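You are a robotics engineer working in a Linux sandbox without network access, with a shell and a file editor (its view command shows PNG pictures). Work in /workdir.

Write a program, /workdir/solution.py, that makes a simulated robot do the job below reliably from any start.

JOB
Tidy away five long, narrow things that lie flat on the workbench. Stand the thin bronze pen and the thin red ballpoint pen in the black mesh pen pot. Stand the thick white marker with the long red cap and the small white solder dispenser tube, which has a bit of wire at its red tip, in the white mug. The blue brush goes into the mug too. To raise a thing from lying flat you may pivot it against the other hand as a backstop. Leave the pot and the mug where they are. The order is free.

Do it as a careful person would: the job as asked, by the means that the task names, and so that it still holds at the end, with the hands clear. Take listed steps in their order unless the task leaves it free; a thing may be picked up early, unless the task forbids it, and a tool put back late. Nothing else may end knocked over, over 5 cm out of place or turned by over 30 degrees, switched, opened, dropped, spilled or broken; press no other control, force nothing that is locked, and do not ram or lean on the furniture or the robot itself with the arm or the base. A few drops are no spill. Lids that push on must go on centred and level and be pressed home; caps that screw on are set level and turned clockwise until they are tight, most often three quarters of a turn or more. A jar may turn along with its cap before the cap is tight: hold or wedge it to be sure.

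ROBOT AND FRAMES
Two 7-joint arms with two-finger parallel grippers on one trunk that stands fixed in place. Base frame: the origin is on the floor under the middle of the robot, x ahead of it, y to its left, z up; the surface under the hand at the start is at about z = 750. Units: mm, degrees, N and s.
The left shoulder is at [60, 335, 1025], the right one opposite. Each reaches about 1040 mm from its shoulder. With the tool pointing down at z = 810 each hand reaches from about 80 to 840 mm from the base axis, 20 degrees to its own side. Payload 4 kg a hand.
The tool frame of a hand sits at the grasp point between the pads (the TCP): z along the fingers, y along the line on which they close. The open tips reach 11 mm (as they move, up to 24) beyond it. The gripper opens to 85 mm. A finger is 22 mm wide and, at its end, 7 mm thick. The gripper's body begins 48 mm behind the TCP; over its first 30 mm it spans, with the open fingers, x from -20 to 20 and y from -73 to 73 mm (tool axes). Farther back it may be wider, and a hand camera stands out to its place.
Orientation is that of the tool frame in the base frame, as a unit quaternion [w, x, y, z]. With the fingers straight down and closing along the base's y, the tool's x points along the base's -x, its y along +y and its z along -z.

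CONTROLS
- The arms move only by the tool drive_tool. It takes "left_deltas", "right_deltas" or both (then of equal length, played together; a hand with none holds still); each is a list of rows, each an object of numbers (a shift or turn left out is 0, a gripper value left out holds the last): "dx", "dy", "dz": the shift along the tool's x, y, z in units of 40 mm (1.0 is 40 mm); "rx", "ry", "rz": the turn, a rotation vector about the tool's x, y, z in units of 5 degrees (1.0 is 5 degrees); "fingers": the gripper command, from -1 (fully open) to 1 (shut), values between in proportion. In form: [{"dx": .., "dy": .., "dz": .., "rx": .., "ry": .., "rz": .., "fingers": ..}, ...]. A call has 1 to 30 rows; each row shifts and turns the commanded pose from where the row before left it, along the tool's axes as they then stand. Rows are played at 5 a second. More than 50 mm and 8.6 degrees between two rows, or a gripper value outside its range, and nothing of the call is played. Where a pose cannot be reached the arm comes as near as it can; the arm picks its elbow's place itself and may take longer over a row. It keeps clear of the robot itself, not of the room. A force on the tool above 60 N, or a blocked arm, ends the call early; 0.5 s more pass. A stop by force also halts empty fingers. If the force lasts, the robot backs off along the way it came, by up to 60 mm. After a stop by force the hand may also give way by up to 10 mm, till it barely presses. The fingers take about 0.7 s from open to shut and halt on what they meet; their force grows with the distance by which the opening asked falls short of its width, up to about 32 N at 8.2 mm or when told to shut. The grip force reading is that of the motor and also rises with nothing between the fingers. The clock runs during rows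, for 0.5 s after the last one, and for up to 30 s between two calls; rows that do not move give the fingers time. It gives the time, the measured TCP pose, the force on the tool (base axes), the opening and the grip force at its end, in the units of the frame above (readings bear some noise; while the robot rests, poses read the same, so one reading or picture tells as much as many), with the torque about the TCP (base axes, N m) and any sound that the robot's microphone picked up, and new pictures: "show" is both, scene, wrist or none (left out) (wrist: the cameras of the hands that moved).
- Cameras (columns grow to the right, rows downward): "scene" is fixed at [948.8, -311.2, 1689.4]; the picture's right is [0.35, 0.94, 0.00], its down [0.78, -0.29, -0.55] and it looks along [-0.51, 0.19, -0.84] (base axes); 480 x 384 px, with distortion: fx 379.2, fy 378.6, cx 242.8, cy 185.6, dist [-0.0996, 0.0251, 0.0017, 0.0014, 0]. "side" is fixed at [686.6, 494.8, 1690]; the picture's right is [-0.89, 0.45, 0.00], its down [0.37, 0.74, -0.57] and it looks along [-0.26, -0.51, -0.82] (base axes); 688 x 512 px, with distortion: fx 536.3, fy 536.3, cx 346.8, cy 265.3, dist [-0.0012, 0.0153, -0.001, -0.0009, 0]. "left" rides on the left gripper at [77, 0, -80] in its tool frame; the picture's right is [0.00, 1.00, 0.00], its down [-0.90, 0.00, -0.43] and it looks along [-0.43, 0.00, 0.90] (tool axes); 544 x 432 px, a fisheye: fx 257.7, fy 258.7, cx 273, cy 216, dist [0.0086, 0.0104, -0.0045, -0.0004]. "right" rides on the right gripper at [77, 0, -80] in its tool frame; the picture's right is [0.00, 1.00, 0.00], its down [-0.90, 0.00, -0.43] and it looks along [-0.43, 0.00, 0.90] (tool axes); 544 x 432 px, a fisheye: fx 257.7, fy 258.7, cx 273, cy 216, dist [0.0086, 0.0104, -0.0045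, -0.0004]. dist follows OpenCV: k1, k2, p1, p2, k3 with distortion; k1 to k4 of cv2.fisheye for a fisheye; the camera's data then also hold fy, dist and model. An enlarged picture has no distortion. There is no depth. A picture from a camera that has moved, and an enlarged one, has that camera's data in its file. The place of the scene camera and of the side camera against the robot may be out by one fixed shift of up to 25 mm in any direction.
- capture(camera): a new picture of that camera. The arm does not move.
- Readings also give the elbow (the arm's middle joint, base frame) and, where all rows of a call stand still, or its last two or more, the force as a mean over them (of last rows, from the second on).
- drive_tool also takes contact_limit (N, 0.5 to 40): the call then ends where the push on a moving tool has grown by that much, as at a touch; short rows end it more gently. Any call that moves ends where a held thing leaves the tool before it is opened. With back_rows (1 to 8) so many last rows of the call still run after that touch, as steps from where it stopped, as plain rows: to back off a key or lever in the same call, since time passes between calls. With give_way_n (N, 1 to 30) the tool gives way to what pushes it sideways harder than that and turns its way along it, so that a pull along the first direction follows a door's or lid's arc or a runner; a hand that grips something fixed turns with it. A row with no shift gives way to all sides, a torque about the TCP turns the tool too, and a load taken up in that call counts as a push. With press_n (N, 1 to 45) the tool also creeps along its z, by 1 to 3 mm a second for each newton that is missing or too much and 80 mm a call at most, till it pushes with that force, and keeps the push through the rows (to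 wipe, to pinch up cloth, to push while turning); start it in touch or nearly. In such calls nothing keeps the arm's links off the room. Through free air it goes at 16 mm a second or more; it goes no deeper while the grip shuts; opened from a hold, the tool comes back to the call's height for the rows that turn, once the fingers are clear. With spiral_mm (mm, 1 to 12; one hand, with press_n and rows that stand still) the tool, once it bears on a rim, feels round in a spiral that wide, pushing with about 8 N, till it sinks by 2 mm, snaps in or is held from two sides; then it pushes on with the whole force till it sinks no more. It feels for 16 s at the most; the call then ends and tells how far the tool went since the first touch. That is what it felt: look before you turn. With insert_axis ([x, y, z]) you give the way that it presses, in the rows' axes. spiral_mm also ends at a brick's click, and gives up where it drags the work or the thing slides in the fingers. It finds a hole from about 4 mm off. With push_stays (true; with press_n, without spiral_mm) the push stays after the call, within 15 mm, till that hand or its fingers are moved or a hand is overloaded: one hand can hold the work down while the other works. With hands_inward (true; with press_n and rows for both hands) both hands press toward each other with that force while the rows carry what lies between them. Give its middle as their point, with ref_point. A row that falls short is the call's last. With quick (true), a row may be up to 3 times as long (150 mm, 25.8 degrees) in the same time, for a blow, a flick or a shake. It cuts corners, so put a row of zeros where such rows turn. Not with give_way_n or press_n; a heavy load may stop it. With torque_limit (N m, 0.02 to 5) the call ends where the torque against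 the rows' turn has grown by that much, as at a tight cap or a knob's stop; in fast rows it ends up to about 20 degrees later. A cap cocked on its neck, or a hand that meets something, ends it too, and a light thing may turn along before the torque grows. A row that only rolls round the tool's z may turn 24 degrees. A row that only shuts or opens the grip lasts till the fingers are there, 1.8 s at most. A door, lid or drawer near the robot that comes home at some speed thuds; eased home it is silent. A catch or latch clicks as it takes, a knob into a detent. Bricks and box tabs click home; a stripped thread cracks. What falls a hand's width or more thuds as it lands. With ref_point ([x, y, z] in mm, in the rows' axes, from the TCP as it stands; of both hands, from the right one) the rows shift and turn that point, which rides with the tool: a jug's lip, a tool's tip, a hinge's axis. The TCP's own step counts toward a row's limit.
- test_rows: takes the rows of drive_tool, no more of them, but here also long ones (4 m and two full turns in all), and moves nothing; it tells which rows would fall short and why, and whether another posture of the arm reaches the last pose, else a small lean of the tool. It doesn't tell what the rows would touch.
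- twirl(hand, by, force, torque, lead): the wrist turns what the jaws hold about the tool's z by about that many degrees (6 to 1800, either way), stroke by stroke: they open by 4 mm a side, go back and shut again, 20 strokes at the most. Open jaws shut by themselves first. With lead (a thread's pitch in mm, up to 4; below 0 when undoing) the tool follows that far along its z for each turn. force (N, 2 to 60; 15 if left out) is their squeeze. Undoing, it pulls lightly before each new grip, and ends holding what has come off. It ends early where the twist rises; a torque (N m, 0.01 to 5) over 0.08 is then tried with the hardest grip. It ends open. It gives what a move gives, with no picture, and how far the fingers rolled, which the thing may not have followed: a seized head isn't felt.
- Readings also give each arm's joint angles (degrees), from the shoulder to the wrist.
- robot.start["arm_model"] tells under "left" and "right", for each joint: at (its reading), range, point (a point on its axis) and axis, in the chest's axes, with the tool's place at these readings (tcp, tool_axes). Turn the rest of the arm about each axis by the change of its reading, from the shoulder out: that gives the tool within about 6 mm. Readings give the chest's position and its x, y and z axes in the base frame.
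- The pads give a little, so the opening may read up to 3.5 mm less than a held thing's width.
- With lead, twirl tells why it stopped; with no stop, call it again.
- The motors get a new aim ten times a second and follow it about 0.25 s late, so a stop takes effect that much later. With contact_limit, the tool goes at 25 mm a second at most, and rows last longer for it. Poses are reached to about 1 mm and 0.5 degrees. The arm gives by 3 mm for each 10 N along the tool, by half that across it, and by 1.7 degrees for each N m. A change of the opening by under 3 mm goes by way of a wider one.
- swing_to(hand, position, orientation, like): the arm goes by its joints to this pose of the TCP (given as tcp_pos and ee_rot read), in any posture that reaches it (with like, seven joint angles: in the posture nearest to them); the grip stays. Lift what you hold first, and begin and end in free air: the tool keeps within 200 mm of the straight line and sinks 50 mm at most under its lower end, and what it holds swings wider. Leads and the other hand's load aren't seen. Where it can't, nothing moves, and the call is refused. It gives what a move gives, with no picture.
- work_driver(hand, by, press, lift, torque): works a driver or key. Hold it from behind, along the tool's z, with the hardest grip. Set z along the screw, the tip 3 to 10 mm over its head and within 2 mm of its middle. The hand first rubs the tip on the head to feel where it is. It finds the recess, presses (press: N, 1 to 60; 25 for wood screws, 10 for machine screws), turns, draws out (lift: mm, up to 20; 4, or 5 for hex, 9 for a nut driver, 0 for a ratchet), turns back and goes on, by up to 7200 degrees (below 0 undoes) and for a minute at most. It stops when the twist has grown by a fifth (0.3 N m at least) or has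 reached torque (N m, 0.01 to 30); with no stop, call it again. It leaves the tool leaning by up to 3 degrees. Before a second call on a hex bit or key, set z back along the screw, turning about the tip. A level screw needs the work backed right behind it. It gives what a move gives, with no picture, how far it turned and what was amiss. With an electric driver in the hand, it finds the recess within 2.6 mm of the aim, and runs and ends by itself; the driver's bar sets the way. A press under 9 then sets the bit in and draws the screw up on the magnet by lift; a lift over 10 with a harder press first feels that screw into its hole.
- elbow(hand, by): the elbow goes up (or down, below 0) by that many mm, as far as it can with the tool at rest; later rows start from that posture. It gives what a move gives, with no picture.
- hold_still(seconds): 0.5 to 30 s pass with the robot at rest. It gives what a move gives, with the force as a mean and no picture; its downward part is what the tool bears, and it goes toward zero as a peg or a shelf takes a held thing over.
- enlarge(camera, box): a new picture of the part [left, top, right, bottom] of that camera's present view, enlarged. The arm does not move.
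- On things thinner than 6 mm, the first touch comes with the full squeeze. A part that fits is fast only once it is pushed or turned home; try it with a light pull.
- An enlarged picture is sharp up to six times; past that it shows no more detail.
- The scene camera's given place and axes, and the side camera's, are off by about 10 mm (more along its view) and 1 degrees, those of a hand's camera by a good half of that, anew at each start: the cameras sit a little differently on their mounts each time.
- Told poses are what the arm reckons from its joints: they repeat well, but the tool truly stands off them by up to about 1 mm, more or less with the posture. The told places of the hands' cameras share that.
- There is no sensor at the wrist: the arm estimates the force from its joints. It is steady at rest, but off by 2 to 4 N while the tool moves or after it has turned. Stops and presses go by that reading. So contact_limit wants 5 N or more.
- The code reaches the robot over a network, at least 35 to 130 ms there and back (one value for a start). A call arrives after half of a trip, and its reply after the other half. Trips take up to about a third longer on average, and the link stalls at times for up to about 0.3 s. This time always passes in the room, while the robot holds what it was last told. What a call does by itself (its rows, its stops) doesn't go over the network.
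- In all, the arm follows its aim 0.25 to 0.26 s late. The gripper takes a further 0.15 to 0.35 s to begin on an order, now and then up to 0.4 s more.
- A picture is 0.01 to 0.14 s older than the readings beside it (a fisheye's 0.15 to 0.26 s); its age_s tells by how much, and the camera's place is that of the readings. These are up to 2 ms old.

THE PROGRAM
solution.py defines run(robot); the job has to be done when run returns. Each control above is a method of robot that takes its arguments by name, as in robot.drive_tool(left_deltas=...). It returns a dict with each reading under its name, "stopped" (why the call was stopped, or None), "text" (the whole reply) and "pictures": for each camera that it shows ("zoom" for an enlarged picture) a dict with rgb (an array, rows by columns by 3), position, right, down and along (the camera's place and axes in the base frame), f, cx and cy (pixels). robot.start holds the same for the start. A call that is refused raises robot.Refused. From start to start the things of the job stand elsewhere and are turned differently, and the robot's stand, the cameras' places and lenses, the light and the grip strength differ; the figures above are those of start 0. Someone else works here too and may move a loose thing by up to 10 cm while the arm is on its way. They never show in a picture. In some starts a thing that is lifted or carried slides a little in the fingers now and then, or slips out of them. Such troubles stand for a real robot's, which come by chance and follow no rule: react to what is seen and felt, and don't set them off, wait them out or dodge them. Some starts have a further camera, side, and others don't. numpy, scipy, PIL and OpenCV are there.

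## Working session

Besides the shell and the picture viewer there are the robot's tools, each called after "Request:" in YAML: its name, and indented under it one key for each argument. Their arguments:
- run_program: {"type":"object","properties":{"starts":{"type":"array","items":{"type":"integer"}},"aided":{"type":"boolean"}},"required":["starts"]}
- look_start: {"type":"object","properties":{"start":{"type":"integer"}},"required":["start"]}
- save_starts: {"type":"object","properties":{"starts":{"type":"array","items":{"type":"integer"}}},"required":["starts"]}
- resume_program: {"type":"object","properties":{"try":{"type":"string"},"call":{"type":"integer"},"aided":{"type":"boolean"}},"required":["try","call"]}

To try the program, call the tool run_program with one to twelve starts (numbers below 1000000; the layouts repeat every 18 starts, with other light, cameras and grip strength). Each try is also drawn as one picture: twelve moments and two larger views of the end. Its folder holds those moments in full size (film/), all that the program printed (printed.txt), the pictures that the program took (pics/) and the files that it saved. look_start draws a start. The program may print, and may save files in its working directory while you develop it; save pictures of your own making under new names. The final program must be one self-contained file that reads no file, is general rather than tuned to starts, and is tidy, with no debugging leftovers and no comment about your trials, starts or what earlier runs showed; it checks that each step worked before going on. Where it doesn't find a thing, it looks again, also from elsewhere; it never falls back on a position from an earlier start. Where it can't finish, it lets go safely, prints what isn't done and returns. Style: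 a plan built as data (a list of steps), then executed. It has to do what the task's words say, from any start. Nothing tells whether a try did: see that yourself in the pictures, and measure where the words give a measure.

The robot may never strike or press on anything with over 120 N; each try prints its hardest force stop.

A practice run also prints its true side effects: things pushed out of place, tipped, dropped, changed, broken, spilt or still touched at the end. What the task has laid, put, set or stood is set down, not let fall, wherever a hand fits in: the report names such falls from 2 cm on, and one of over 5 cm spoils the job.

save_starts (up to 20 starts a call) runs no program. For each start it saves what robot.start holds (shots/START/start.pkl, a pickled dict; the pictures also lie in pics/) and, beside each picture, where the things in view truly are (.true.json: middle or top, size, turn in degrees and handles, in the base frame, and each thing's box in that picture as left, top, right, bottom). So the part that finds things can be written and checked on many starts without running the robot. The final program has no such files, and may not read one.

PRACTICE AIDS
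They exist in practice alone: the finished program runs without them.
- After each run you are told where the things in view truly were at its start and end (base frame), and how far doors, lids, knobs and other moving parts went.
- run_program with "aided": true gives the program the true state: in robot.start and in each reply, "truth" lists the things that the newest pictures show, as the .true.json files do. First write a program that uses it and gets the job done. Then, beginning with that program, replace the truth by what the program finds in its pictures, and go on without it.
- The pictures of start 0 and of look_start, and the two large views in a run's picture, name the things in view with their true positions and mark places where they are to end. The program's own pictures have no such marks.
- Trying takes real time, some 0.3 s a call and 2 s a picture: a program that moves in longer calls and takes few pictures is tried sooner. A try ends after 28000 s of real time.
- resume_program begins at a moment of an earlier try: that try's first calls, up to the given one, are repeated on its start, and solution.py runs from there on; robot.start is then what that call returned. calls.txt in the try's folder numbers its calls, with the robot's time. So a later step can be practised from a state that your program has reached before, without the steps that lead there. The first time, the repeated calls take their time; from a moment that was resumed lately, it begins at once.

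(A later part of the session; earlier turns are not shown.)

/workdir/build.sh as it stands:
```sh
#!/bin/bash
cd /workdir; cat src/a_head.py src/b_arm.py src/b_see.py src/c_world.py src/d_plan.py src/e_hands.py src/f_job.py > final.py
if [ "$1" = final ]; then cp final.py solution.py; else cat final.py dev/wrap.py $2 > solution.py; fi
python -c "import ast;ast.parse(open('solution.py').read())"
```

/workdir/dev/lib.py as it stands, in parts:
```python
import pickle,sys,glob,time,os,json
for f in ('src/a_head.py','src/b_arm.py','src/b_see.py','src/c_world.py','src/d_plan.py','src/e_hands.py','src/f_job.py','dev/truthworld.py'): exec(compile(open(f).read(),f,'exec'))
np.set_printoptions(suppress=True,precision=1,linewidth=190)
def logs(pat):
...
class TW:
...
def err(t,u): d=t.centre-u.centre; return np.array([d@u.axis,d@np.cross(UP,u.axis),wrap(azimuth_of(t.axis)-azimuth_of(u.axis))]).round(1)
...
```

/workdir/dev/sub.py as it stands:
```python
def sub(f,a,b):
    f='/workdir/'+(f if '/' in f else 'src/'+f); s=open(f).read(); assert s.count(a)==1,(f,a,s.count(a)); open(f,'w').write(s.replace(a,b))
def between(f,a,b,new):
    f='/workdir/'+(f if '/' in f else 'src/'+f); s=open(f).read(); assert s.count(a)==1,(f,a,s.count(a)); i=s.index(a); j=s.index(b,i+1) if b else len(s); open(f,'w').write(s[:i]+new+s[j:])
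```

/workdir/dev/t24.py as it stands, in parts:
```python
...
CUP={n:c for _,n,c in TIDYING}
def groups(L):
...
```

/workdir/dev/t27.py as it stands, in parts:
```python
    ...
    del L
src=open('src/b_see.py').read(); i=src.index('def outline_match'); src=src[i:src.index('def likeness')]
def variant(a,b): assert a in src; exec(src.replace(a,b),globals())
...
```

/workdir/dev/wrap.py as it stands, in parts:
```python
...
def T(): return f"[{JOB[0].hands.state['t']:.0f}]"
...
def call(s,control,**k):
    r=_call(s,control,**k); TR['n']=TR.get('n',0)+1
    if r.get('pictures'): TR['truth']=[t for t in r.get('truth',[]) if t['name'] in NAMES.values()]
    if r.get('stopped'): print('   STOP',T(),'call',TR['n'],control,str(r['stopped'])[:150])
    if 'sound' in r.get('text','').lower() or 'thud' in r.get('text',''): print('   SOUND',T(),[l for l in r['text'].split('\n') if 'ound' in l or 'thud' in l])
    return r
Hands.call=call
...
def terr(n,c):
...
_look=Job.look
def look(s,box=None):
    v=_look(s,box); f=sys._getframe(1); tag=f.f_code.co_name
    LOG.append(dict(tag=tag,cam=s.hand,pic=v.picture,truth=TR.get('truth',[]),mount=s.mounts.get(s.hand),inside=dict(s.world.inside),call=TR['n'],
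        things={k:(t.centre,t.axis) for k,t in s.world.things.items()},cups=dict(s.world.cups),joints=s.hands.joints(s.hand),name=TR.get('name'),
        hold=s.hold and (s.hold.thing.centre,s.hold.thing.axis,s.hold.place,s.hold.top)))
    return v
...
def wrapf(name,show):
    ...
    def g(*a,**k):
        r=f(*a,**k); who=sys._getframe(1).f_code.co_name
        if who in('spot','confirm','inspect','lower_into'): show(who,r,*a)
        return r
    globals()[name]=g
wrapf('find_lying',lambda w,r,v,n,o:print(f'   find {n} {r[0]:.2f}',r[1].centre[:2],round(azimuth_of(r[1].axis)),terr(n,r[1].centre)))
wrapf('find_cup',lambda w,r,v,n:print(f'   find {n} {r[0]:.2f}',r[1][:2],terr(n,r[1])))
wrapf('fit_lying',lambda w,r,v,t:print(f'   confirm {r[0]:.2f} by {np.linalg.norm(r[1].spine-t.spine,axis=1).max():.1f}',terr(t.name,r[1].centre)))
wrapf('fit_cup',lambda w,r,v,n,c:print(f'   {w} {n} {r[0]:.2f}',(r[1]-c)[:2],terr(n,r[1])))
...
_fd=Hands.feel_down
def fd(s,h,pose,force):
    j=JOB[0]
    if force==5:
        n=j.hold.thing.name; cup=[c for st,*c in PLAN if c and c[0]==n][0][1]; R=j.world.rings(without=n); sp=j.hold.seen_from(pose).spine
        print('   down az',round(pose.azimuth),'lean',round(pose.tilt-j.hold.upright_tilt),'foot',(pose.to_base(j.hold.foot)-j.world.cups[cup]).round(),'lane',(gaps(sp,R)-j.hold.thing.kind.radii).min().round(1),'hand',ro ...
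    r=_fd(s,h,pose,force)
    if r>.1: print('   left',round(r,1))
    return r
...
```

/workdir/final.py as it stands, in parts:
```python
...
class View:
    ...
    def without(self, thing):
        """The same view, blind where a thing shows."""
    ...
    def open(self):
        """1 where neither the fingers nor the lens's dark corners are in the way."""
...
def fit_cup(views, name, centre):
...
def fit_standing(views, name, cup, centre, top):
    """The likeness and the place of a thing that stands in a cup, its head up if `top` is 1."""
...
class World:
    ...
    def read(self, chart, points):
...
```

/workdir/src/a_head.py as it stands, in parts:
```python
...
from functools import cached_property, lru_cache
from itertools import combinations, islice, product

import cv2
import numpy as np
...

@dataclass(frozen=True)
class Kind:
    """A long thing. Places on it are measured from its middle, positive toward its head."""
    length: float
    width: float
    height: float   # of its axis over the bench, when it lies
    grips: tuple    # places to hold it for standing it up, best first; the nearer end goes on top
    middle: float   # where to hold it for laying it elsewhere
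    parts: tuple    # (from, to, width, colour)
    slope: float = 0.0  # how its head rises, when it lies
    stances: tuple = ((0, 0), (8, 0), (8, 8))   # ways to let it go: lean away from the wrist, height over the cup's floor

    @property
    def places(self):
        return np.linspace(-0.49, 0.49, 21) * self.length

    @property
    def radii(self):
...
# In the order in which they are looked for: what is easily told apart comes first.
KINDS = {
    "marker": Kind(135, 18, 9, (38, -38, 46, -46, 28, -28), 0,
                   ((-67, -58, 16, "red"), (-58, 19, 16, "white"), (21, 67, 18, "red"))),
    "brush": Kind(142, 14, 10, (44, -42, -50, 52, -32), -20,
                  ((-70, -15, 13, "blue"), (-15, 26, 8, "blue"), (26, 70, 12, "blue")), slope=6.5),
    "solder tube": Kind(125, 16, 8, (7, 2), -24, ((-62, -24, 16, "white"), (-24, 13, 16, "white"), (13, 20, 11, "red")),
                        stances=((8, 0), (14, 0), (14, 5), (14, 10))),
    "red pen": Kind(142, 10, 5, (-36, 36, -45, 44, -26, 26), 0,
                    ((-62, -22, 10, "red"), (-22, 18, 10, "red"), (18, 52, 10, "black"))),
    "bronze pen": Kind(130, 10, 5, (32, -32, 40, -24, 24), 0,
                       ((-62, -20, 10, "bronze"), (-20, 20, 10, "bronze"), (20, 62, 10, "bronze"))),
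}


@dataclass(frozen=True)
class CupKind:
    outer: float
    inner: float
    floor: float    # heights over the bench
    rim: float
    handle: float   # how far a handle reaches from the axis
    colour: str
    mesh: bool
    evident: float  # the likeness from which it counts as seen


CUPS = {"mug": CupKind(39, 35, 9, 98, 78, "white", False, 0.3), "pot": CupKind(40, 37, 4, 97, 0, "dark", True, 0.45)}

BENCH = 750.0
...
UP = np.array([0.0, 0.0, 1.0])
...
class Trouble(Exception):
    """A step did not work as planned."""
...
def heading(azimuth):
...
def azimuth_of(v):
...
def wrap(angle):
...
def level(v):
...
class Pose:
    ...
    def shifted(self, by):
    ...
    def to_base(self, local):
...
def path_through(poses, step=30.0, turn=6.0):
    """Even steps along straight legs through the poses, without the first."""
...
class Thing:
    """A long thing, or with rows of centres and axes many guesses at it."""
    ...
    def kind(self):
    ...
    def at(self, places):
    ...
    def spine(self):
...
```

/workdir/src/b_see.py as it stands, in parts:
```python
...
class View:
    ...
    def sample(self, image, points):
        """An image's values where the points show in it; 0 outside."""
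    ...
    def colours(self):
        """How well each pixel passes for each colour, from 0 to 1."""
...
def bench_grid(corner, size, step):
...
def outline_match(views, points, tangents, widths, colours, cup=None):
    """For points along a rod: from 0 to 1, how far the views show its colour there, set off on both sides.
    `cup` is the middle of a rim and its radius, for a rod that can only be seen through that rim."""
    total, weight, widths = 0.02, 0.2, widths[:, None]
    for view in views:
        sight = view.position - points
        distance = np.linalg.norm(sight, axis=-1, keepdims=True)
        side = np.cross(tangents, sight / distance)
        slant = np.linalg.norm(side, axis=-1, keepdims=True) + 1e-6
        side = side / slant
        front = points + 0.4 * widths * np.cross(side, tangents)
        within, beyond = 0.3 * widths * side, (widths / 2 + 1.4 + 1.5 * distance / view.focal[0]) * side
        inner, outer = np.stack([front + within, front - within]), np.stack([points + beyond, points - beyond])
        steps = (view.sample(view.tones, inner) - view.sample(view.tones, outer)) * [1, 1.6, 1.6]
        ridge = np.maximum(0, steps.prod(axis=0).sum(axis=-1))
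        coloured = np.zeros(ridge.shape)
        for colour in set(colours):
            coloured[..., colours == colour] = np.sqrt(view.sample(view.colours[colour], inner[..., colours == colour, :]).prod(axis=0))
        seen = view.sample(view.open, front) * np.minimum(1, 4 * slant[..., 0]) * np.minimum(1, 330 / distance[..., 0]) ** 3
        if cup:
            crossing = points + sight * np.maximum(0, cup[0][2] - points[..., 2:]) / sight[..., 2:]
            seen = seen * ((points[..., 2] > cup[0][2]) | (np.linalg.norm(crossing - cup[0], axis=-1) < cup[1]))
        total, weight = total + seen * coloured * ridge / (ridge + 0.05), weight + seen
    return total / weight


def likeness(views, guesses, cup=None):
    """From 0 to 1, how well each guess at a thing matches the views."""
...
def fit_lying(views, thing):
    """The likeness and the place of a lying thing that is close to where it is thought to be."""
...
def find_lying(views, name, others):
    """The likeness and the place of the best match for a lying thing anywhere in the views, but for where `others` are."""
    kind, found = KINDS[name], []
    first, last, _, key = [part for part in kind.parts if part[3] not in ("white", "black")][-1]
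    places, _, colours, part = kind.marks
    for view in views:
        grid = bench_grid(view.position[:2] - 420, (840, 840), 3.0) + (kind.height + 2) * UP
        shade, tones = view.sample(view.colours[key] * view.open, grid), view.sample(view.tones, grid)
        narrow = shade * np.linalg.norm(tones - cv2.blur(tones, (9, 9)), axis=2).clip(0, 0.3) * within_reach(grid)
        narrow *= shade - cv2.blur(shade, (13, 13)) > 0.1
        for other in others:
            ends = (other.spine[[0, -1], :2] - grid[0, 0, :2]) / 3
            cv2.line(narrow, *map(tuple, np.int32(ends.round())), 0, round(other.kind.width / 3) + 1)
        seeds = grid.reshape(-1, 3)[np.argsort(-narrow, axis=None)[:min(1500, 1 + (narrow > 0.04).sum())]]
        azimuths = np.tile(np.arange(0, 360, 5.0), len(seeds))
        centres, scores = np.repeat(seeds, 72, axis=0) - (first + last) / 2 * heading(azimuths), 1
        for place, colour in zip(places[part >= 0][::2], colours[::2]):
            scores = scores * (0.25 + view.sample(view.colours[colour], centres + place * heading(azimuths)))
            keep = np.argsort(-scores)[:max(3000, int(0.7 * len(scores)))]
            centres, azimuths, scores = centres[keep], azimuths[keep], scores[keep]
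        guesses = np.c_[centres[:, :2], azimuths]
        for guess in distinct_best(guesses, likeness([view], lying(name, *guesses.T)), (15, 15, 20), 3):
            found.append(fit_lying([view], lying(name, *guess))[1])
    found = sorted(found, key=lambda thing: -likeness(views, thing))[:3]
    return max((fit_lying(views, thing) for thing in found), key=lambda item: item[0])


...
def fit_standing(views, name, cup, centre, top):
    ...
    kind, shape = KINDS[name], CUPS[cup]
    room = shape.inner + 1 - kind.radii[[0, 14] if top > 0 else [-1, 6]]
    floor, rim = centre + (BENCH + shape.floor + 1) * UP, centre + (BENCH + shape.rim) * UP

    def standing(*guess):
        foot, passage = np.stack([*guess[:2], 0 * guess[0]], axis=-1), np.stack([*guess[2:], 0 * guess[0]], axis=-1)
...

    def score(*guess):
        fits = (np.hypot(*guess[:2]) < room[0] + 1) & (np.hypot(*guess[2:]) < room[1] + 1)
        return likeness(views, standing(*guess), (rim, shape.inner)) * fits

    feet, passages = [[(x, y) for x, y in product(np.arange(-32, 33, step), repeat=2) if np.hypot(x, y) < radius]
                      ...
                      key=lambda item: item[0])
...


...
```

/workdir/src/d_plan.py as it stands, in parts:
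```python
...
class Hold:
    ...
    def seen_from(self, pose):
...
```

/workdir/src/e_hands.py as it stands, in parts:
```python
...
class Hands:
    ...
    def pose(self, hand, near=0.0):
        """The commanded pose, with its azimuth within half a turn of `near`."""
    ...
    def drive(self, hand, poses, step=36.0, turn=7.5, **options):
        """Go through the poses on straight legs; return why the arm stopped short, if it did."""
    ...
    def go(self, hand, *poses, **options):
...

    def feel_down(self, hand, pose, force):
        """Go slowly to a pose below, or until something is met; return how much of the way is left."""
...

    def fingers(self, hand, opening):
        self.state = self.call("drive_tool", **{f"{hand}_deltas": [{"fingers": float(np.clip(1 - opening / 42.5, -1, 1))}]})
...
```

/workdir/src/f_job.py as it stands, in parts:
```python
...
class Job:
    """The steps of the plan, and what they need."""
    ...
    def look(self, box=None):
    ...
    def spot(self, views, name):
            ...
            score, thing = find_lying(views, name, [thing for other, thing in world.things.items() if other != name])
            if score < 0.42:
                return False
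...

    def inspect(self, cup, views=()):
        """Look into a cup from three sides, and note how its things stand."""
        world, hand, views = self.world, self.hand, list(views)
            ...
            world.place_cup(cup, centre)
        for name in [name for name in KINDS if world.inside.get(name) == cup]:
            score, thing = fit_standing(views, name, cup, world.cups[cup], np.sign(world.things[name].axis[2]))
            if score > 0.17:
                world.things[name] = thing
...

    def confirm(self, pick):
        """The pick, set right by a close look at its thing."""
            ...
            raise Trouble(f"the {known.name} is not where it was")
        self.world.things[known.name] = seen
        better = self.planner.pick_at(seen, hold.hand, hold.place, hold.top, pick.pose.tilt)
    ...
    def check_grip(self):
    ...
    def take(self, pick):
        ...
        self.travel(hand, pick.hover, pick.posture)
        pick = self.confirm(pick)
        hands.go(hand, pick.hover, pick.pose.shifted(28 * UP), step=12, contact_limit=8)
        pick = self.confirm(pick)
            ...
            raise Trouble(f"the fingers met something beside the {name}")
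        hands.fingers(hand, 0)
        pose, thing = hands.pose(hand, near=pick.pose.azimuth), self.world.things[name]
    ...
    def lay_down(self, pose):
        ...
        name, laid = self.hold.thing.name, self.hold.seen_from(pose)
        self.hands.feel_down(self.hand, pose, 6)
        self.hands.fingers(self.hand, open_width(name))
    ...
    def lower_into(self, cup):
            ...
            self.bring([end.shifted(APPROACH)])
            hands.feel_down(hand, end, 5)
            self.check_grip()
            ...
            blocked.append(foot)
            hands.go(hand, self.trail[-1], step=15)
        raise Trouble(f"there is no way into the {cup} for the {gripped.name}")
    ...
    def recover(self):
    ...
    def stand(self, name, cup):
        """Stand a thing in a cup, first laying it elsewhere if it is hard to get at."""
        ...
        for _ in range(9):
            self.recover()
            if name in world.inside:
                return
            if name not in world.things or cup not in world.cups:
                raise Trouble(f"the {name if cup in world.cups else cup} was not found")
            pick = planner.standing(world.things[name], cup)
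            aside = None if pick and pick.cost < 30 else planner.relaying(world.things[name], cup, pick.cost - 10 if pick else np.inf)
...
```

```bash
cd /workdir; export OMP_NUM_THREADS=1; cat > dev/t28.py <<'E'
__name__='x'; exec(open('dev/t24.py').read())
from itertools import permutations
for name,L in logs(sys.argv[1]):
    for i,G in groups(L):
        e=G[-1]; cup=min(e['cups'],key=lambda c:np.linalg.norm(level(e['view'].position-e['cups'][c]))); views=[g['view'] for g in G]
        if cup!='mug': continue
        c=fit_cup(views,cup,e['cups'][cup])[1]; T={t['name']:np.array(t['centre']) for g in G for t in g['truth']}
        out=[]; t0=time.time()
        for order in (('marker','solder tube'),('solder tube','marker')):
            V=views
            if 'brush' in e['inside']:
                s,t=fit_standing(V,'brush',cup,c,np.sign(e['things']['brush'][1][2])); V=[v.without(t) for v in V]
                if not out: out.append(f"brush {s:.2f}/{np.linalg.norm(level(t.centre-T['antistatic brush'])):.0f} |")
            for n in order:
                s,t=fit_standing(V,n,cup,c,np.sign(e['things'][n][1][2]) if n in e['inside'] else 1); V=[v.without(t) for v in V]
                tt=T.get({'marker':'marker pen'}.get(n,'solder wire dispenser'))
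                out.append(f'{n[:4]} {s:.2f}/{np.linalg.norm(level(t.centre-tt)):.0f}' if n in e['inside'] else f'[{n[:4]} {s:.2f}]')
            out.append('|')
        print(name,*out,flush=True)
E
(timeout 560 python dev/t28.py 'runs/011_start1[134]' > /tmp/a1 &  timeout 560 python dev/t28.py 'runs/011_start1[679]' > /tmp/a2; wait); cat /tmp/a1 /tmp/a2 | cut -c10-
```

```text
11 [mark 0.23] sold 0.36/5 | sold 0.46/8 [mark 0.19] |
11 mark 0.36/3 sold 0.33/2 | sold 0.40/29 mark 0.26/5 |
11 brush 0.17/7 | mark 0.32/4 sold 0.36/27 | sold 0.43/31 mark 0.28/10 |
11 brush 0.17/3 | mark 0.33/2 sold 0.35/17 | sold 0.44/32 mark 0.24/5 |
13 [mark 0.31] sold 0.33/11 | sold 0.28/3 [mark 0.20] |
13 mark 0.34/1 sold 0.52/10 | sold 0.31/10 mark 0.35/3 |
13 brush 0.16/17 | mark 0.26/10 sold 0.31/31 | sold 0.29/17 mark 0.29/10 |
13 brush 0.17/16 | mark 0.27/5 sold 0.46/18 | sold 0.32/18 mark 0.30/10 |
14 [mark 0.26] sold 0.29/29 | sold 0.26/4 [mark 0.19] |
14 mark 0.28/7 sold 0.45/8 | sold 0.37/19 mark 0.27/9 |
14 brush 0.50/1 | mark 0.33/6 sold 0.29/3 | sold 0.42/18 mark 0.27/10 |
14 brush 0.51/1 | mark 0.38/9 sold 0.26/21 | sold 0.44/20 mark 0.28/8 |
16 [mark 0.29] sold 0.33/8 | sold 0.43/9 [mark 0.21] |
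16 mark 0.29/1 sold 0.32/32 | sold 0.34/34 mark 0.30/2 |
16 brush 0.18/14 | mark 0.21/11 sold 0.34/36 | sold 0.27/17 mark 0.20/10 |
16 brush 0.20/12 | mark 0.24/11 sold 0.43/22 | sold 0.31/41 mark 0.26/11 |
17 [mark 0.23] sold 0.36/5 | sold 0.44/9 [mark 0.22] |
17 mark 0.29/3 sold 0.35/7 | sold 0.39/32 mark 0.27/10 |
17 brush 0.11/26 | mark 0.29/2 sold 0.28/17 | sold 0.35/47 mark 0.28/3 |
17 brush 0.10/22 | mark 0.26/6 sold 0.45/1 | sold 0.41/5 mark 0.27/17 |
19 [mark 0.25] sold 0.37/5 | sold 0.45/6 [mark 0.21] |
19 mark 0.31/4 sold 0.39/17 | sold 0.42/44 mark 0.30/6 |
19 brush 0.42/6 | mark 0.33/0 sold 0.30/7 | sold 0.46/36 mark 0.27/11 |
19 brush 0.39/7 | mark 0.33/2 sold 0.30/6 | sold 0.45/35 mark 0.29/9 |
```

```bash
cd /workdir; export OMP_NUM_THREADS=1; python - <<'E'
exec(open('/workdir/dev/sub.py').read())
sub('b_see.py','''    floor, rim = centre + (BENCH + shape.floor + 1) * UP, centre + (BENCH + shape.rim) * UP
''','''    floor, rim = centre + (BENCH + shape.floor + 1) * UP, centre + (BENCH + shape.rim) * UP
    first, last, width, colour = kind.parts[-1 if top > 0 else 0]
''')
sub('b_see.py','''        return likeness(views, standing(*guess), (rim, shape.inner)) * fits
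''','''        things = standing(*guess)
        crown = things.at(last - 4 if top > 0 else first + 4) + 0.25 * width * heading(np.arange(0, 360, 60.0))[:, None]
        shown = sum(view.sample(view.colours[colour] * view.open, crown).mean(axis=0) for view in views)
        seen = sum(view.sample(view.open, crown).mean(axis=0) for view in views)
        return np.sqrt(likeness(views, things, (rim, shape.inner))) * (shown / (seen + 0.7)) ** 2 * fits
''')
E
cat > dev/t28.py <<'E'
__name__='x'; exec(open('dev/t24.py').read())
NM={"solder tube":"solder wire dispenser","marker":"marker pen","brush":"antistatic brush","red pen":"pen","bronze pen":"bronze pen"}
for name,L in logs(sys.argv[1]):
    for i,G in groups(L):
        e=G[-1]; cup=min(e['cups'],key=lambda c:np.linalg.norm(level(e['view'].position-e['cups'][c]))); V=[g['view'] for g in G]
        c=fit_cup(V,cup,e['cups'][cup])[1]; T={t['name']:np.array(t['centre']) for g in G for t in g['truth']}
        out=[]
        for n in KINDS:
            if CUP[n]!=cup: continue
            if n in e['inside']:
                s,t=fit_standing(V,n,cup,c,np.sign(e['things'][n][1][2])); V=[v.without(t) for v in V]; out.append(f'{n[:4]} {s:.2f}/{np.linalg.norm(level(t.centre-T[NM[n]])):.0f}')
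            else: out.append(f'[{n[:4]} {max(fit_standing(V,n,cup,c,top)[0] for top in (1,-1)):.2f}]')
        print(name,*out,flush=True)
E
(timeout 560 python dev/t28.py 'runs/011_start1[134]' > /tmp/a1 &  timeout 560 python dev/t28.py 'runs/011_start1[679]' > /tmp/a2; wait); cat /tmp/a1 /tmp/a2 | cut -c10-
```

```text
11 [mark 0.03] [brus 0.03] sold 0.48/2
11 mark 0.43/3 [brus 0.03] sold 0.39/2
11 mark 0.35/2 brus 0.30/10 sold 0.42/3
11 red  0.48/2 [bron 0.15]
11 red  0.49/2 bron 0.69/4
11 mark 0.34/2 brus 0.31/11 sold 0.41/3
11 red  0.49/2 bron 0.66/5
13 [mark 0.04] [brus 0.03] sold 0.43/3
13 mark 0.29/1 [brus 0.05] sold 0.42/3
13 mark 0.24/1 brus 0.19/11 sold 0.37/6
13 red  0.66/3 [bron 0.10]
13 red  0.66/4 bron 0.60/2
13 mark 0.23/2 brus 0.20/10 sold 0.41/4
13 red  0.64/3 bron 0.58/2
14 [mark 0.03] [brus 0.05] sold 0.41/4
14 mark 0.41/3 [brus 0.07] sold 0.38/6
14 mark 0.45/2 brus 0.58/1 sold 0.43/4
14 red  0.56/4 [bron 0.10]
14 red  0.53/4 bron 0.59/0
14 mark 0.43/3 brus 0.57/1 sold 0.38/5
14 red  0.55/4 bron 0.62/0
16 [mark 0.03] [brus 0.02] sold 0.48/7
16 mark 0.25/0 [brus 0.03] sold 0.44/8
16 mark 0.20/11 brus 0.22/8 sold 0.35/0
16 red  0.61/1 [bron 0.13]
16 red  0.65/2 bron 0.47/2
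16 mark 0.21/16 brus 0.28/9 sold 0.35/4
16 red  0.65/2 bron 0.51/2
17 [mark 0.03] [brus 0.02] sold 0.49/8
17 mark 0.43/3 [brus 0.04] sold 0.47/1
17 mark 0.35/3 brus 0.19/11 sold 0.38/5
17 red  0.55/3 [bron 0.09]
17 red  0.51/1 bron 0.71/4
17 mark 0.30/2 brus 0.10/9 sold 0.50/1
17 red  0.53/2 bron 0.70/4
19 [mark 0.03] [brus 0.07] sold 0.51/3
19 mark 0.38/2 [brus 0.10] sold 0.44/1
19 mark 0.42/0 brus 0.56/7 sold 0.41/1
19 red  0.51/2 [bron 0.07]
19 red  0.54/1 bron 0.56/1
19 mark 0.42/0 brus 0.47/8 sold 0.44/5
19 red  0.59/1 bron 0.48/1
```

```bash
cd /workdir; export OMP_NUM_THREADS=1; cp src/b_see.py /tmp/b_see.py; python - <<'E'
exec(open('/workdir/dev/sub.py').read())
sub('b_see.py','''within, beyond = 0.3 * widths * side,''','''within, beyond = (0.18 if cup else 0.3) * widths * side,''')
sub('b_see.py','''+ 0.25 * width * heading''','''+ 0.2 * width * heading''')
E
(timeout 560 python dev/t28.py 'runs/011_start1[134]' > /tmp/a1 &  timeout 560 python dev/t28.py 'runs/011_start1[679]' > /tmp/a2; wait); cat /tmp/a1 /tmp/a2 | cut -c10- | grep -v red
```

```text
11 [mark 0.03] [brus 0.03] sold 0.45/3
11 mark 0.40/3 [brus 0.04] sold 0.40/1
11 mark 0.33/2 brus 0.38/6 sold 0.39/3
11 mark 0.27/8 brus 0.37/7 sold 0.39/6
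13 [mark 0.06] [brus 0.03] sold 0.38/7
13 mark 0.26/25 [brus 0.06] sold 0.43/23
13 mark 0.29/1 brus 0.27/11 sold 0.40/4
13 mark 0.28/1 brus 0.28/11 sold 0.37/6
14 [mark 0.03] [brus 0.05] sold 0.38/3
14 mark 0.44/3 [brus 0.08] sold 0.45/10
14 mark 0.42/2 brus 0.60/2 sold 0.36/4
14 mark 0.41/2 brus 0.60/2 sold 0.31/8
16 [mark 0.03] [brus 0.02] sold 0.46/2
16 mark 0.25/1 [brus 0.04] sold 0.47/3
16 mark 0.20/4 brus 0.26/6 sold 0.39/4
16 mark 0.21/1 brus 0.29/8 sold 0.36/8
17 [mark 0.04] [brus 0.02] sold 0.48/2
17 mark 0.39/2 [brus 0.05] sold 0.47/3
17 mark 0.34/2 brus 0.26/9 sold 0.40/3
17 mark 0.31/2 brus 0.17/12 sold 0.43/2
19 [mark 0.04] [brus 0.07] sold 0.48/3
19 mark 0.37/1 [brus 0.11] sold 0.41/4
19 mark 0.42/0 brus 0.61/7 sold 0.40/1
19 mark 0.38/1 brus 0.52/8 sold 0.39/2
```

```bash
cd /workdir; export OMP_NUM_THREADS=1; python - <<'E'
exec(open('/workdir/dev/sub.py').read())
sub('a_head.py','''    evident: float  # the likeness from which it counts as seen
''','''    evident: float  # the likeness from which it counts as seen
    filled: float   # the same for a thing that stands in it
''')
sub('a_head.py','''CUPS = {"mug": CupKind(39, 35, 9, 98, 78, "white", False, 0.3), "pot": CupKind(40, 37, 4, 97, 0, "dark", True, 0.45)}''','''CUPS = {"mug": CupKind(39, 35, 9, 98, 78, "white", False, 0.28, 0.13),
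        "pot": CupKind(40, 37, 4, 97, 0, "dark", True, 0.45, 0.25)}''')
sub('f_job.py','if score > 0.17:','if score > CUPS[cup].filled:')
between('f_job.py','    def confirm(self, pick):','        self.world.things[known.name] = seen','''    def confirm(self, pick, views):
        """The pick, set right by close views of its thing; it has to be there in the last of them."""
        hold, known = pick.hold, self.world.things[pick.hold.thing.name]
        seen = fit_lying(views, fit_lying(views, known)[1])[1]
        if likeness(views[-1:], seen) < 0.22 or np.linalg.norm(seen.spine - known.spine, axis=1).max() > 16:
            raise Trouble(f"the {known.name} is not where it was")
''')
between('f_job.py','''        pick = self.confirm(pick)
        hands.go(hand, pick.hover''','''        hands.fingers(hand, 0)''','''        above = self.look()
        pick = self.confirm(pick, [above])
        hands.go(hand, pick.hover, pick.pose.shifted(28 * UP), step=12, contact_limit=10)
        pick = self.confirm(pick, [above, self.look()])
        hands.go(hand, pick.pose.shifted(24 * UP))
        if not hands.feel_down(hand, pick.pose, 4.5):
            raise Trouble(f"the fingers met something beside the {name}")
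''')
sub('f_job.py','self.hands.feel_down(self.hand, pose, 6)','self.hands.feel_down(self.hand, pose, 4.5)')
between('f_job.py','''            hands.feel_down(hand, end, 5)''','''            hands.go(hand, self.trail[-1], step=15)''','''            down = hands.feel_down(hand, end, BENCH + CUPS[cup].floor + 15 - end.to_base(self.hold.foot)[2])
            self.check_grip()
            if down:
                return
            blocked.append(hands.pose(hand).to_base(self.hold.foot))
''')
between('e_hands.py','    def feel_down(','    def fingers(','''    def feel_down(self, hand, pose, near):
        """Go slowly to a pose below; return whether the hand came that near to it. The force is only an
        estimate, so an early touch has to be felt twice at the same place."""
        before = np.inf
        while True:
            self.drive(hand, [pose], step=5, contact_limit=6)
            left = np.linalg.norm(self.pose(hand).p - pose.p)
            if left < near or left > before - 6:
                return left < near
            before = left

''')
sub('b_see.py','''    found = sorted(found, key=lambda thing: -likeness(views, thing))[:3]
    return max((fit_lying(views, thing) for thing in found), key=lambda item: item[0])
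''','''    found = sorted(filter(is_apart, found), key=lambda thing: -likeness(views, thing))[:3]
    fits = [fit_lying(views, thing) for thing in found]
    return max((fit for fit in fits if is_apart(fit[1])), key=lambda fit: fit[0], default=(0.0, None))
''')
sub('b_see.py','''    places, _, colours, part = kind.marks
    for view in views:
        grid = bench_grid(view.position[:2] - 420''','''    places, _, colours, part = kind.marks

    def is_apart(thing):
        return all((np.linalg.norm(thing.spine[:, None] - other.spine, axis=2).min(axis=1) < 7).mean() < 0.4 for other in others)

    for view in views:
        grid = bench_grid(view.position[:2] - 420''')
sub('dev/wrap.py','''def fd(s,h,pose,force):
    j=JOB[0]
    if force==5:''','''def fd(s,h,pose,force):
    j=JOB[0]
    if sys._getframe(1).f_code.co_name=='lower_into':''')
sub('dev/wrap.py','''    if r>.1: print('   left',round(r,1))''','''    left=np.linalg.norm(s.pose(h).p-pose.p)
    if left>3.5: print('   left',round(left,1),r)''')
sub('dev/wrap.py','''    if r.get('stopped'): print('   STOP',T(),'call',TR['n'],control,str(r['stopped'])[:150])''','''    if r.get('stopped'):
        h=JOB[0].hand; st=str(r['stopped']); rows=len(k.get(h+'_deltas',[]))
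        if not (f'row {rows} ' in st and 'as much as was asked' in st): print('   STOP',T(),'call',TR['n'],'rows',rows,st.replace('the force on the tool changed by as much as was asked; the commanded pose now lies on','touch').replace('stopped in ','')[:70],'F',JOB[0].hands.state[h+'_wrist_force'],r[h+'_wrist_force'])''')
sub('dev/wrap.py','''print(f'   find {n} {r[0]:.2f}',r[1].centre[:2],round(azimuth_of(r[1].axis)),terr(n,r[1].centre)))''','''r[1] and print(f'   find {n} {r[0]:.2f}',r[1].centre[:2],round(azimuth_of(r[1].axis)),terr(n,r[1].centre)))''')
sub('dev/wrap.py','''wrapf('fit_lying',lambda w,r,v,t:print(f'   confirm {r[0]:.2f} by {np.linalg.norm(r[1].spine-t.spine,axis=1).max():.1f}',terr(t.name,r[1].centre)))''','''_cf=Job.confirm
def cf(s,p,V):
    k=s.world.things[p.hold.thing.name]; t=fit_lying(V,fit_lying(V,k)[1])[1]
    print(f'   confirm {likeness(V[-1:],t):.2f} by {np.linalg.norm(k.spine-t.spine,axis=1).max():.1f}',terr(t.name,t.centre)); return _cf(s,p,V)
Job.confirm=cf''')
sub('dev/wrap.py','''    v=_look(s,box); f=sys._getframe(1); tag=f.f_code.co_name''','''    v=_look(s,box); f=sys._getframe(1); tag=f.f_code.co_name.replace('take','confirm')''')
E
cat > dev/t29.py <<'E'
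exec(open('dev/lib.py').read())
np.set_printoptions(precision=2)
for name,L in logs(sys.argv[1]):
    E=[e for e in L if e['tag']=='tour'][:6]; V=[e['view'] for e in E]; T=TW(sum((e['truth'] for e in E),[])).things
    C=[e for e in L if e['tag']=='confirm']; low=[]
    for a,b in zip(C,C[1:]):
        if b['call']-a['call']<=4 and a['name']=='bronze pen':
            k=Thing(b['name'],*b['things'][b['name']]); W=[a['view'],b['view']]; t=fit_lying(W,fit_lying(W,k)[1])[1]; low.append(f"{likeness(W[1:],t):.2f} {err(t,TW(b['truth']).things[k.name])[:2]}")
    print(name[4:],*[f"{n[:4]} {fit_lying(V,T[n])[0]:.2f}/{find_lying(V,n,list(T.values()))[0]:.2f}" for n in KINDS if n in T],'|',*low,flush=True)
E
(timeout 560 python dev/t29.py 'runs/01[01]_*' > /tmp/a1 &  timeout 560 python dev/t29.py 'runs/00[78]_*' > /tmp/a2; wait); cat /tmp/a1 /tmp/a2
```

```text
start4 mark 0.62/0.16 brus 0.66/0.38 sold 0.60/0.29 red  0.41/0.24 bron 0.60/0.25 | 0.48 [ 4.6 -0.5] 0.64 [ 6.2 -0.8] 0.66 [ 4.  -0.9] 0.30 [-1.   1.5] 0.36 [-1.9  1.2]
start11 mark 0.67/0.16 brus 0.66/0.40 sold 0.66/0.37 red  0.60/0.29 bron 0.56/0.28 | 0.39 [ 3.1 -0. ] 0.41 [3.5 1.7]
start13 mark 0.61/0.15 brus 0.55/0.25 sold 0.56/0.31 red  0.68/0.25 bron 0.59/0.28 | 0.44 [3.9 1.2] 0.46 [4.  1.2]
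start14 mark 0.57/0.17 brus 0.51/0.35 sold 0.62/0.36 red  0.55/0.26 bron 0.62/0.28 | 0.32 [2.5 0.4] 0.36 [ 9.5 -0.6]
start16 mark 0.64/0.16 brus 0.64/0.38 sold 0.68/0.37 red  0.72/0.27 bron 0.57/0.29 | 0.52 [1.7 0.3] 0.34 [-0.6  0.2]
start17 mark 0.61/0.17 brus 0.60/0.27 sold 0.62/0.27 red  0.53/0.27 bron 0.61/0.28 | 0.36 [0.8 1.3] 0.42 [4.5 0.5]
start19 mark 0.53/0.16 brus 0.66/0.38 sold 0.68/0.36 red  0.62/0.24 bron 0.57/0.30 | 0.39 [2.7 0.7] 0.48 [ 1.7 -2.8]
start0 mark 0.51/0.16 brus 0.69/0.32 sold 0.64/0.36 red  0.52/0.29 bron 0.52/0.27 |
start1 mark 0.54/0.17 brus 0.75/0.37 sold 0.69/0.28 red  0.54/0.25 bron 0.61/0.26 |
start2 mark 0.68/0.14 brus 0.71/0.35 sold 0.69/0.34 red  0.67/0.28 bron 0.50/0.29 |
start3 mark 0.51/0.16 brus 0.69/0.29 sold 0.51/0.34 red  0.68/0.28 bron 0.53/0.25 |
start5 mark 0.60/0.15 brus 0.64/0.38 sold 0.58/0.25 red  0.56/0.25 bron 0.47/0.26 |
start7 mark 0.49/0.17 brus 0.53/0.34 sold 0.53/0.37 red  0.63/0.29 bron 0.57/0.22 |
start9 mark 0.63/0.17 brus 0.61/0.34 sold 0.70/0.26 red  0.66/0.25 bron 0.63/0.26 |
```

```bash
cd /workdir; export OMP_NUM_THREADS=1; python - <<'E'
exec(open('/workdir/dev/sub.py').read())
sub('a_head.py','''    parts: tuple    # (from, to, width, colour)
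''','''    evident: tuple  # the likeness from which it counts as seen: from afar, and from close by
    parts: tuple    # (from, to, width, colour)
''')
between('a_head.py','KINDS = {','@dataclass','''KINDS = {
    "marker": Kind(135, 18, 9, (38, -38, 46, -46, 28, -28), 0, (0.3, 0.3),
                   ((-67, -58, 16, "red"), (-58, 19, 16, "white"), (21, 67, 18, "red"))),
    "brush": Kind(142, 14, 10, (44, -42, -50, 52, -32), -20, (0.46, 0.5),
                  ((-70, -15, 13, "blue"), (-15, 26, 8, "blue"), (26, 70, 12, "blue")), slope=6.5),
    "solder tube": Kind(125, 16, 8, (7, 2), -24, (0.44, 0.3),
                        ((-62, -24, 16, "white"), (-24, 13, 16, "white"), (13, 20, 11, "red")),
                        stances=((8, 0), (14, 0), (14, 5), (14, 10))),
    "red pen": Kind(142, 10, 5, (-36, 36, -45, 44, -26, 26), 0, (0.36, 0.26),
                    ((-62, -22, 10, "red"), (-22, 18, 10, "red"), (18, 52, 10, "black"))),
    "bronze pen": Kind(130, 10, 5, (32, -32, 40, -24, 24), 0, (0.38, 0.22),
                       ((-62, -20, 10, "bronze"), (-20, 20, 10, "bronze"), (20, 62, 10, "bronze"))),
}


''')
sub('f_job.py','if score < 0.42:','if score < KINDS[name].evident[0] + 0.06 * (name in world.inside):')
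sub('f_job.py','seen) < 0.22 or','seen) < known.kind.evident[1] or')
sub('f_job.py','''    def inspect(self, cup, views=()):
        """Look into a cup from three sides, and note how its things stand."""''','''    def inspect(self, cup, views=(), lost=None):
        """Look into a cup from three sides, and note how its things stand; a `lost` thing may have fallen in."""''')
between('f_job.py','''        for name in [name for name in KINDS if world.inside.get(name) == cup]:''','''    def confirm(''','''        for name in [name for name in KINDS if world.inside.get(name) == cup or name == lost]:
            tops = (1, -1) if name == lost else (np.sign(world.things[name].axis[2]),)
            score, thing = max((fit_standing(views, name, cup, world.cups[cup], top) for top in tops), key=itemgetter(0))
            if score > CUPS[cup].filled * (1.4 if name == lost else 1):
                world.things[name], world.inside[name] = thing, cup
                views = [view.without(thing) for view in views]
                self.unseen.discard(name)
            elif name != lost:
                self.unseen.add(name)

''')
sub('f_job.py','''            self.recover()
            if name in world.inside:
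                return
''','''            self.recover()
            if name not in world.things and cup in world.cups:
                self.inspect(cup, lost=name)
            if name in world.inside:
                return
''')
sub('a_head.py','''from itertools import combinations, islice, product
''','''from itertools import combinations, islice, product
from operator import itemgetter
''')
for f in ('b_see.py','d_plan.py'):
    s=open('src/'+f).read().replace('key=lambda item: item[0]','key=itemgetter(0)').replace('key=lambda fit: fit[0]','key=itemgetter(0)'); open('src/'+f,'w').write(s)
sub('dev/wrap.py',"if who in('spot','confirm','inspect','lower_into')","if who in('spot','inspect','lower_into') or name=='fit_standing'")
E
cat > dev/drop.py <<'E'
# practice only: lose every thing once at a random point of a carry, to exercise the recovery
_bring=Job.bring; DROPPED=set()
def bring(s,route):
    n=s.hold.thing.name; rng=TR.setdefault('rng',np.random.default_rng(int(abs(s.hands.robot.start['left_tcp_pos'][0])*10)))
    path=path_through([s.trail[-1],*route],10,3)
    if n not in DROPPED and len(path)>22:
        DROPPED.add(n); k=int(rng.uniform(.1,1)*len(path)); s.hands.go(s.hand,*path[:k:3],path[k-1]); print(T(),'TESTDROP',n,s.hold.seen_from(path[k-1]).centre,round(path[k-1].tilt))
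        s.hands.fingers(s.hand,40); s.hands.fingers(s.hand,0); s.check_grip()
    _bring(s,route)
Job.bring=bring
E
./build.sh dev dev/drop.py
```

```text
(no output)
```

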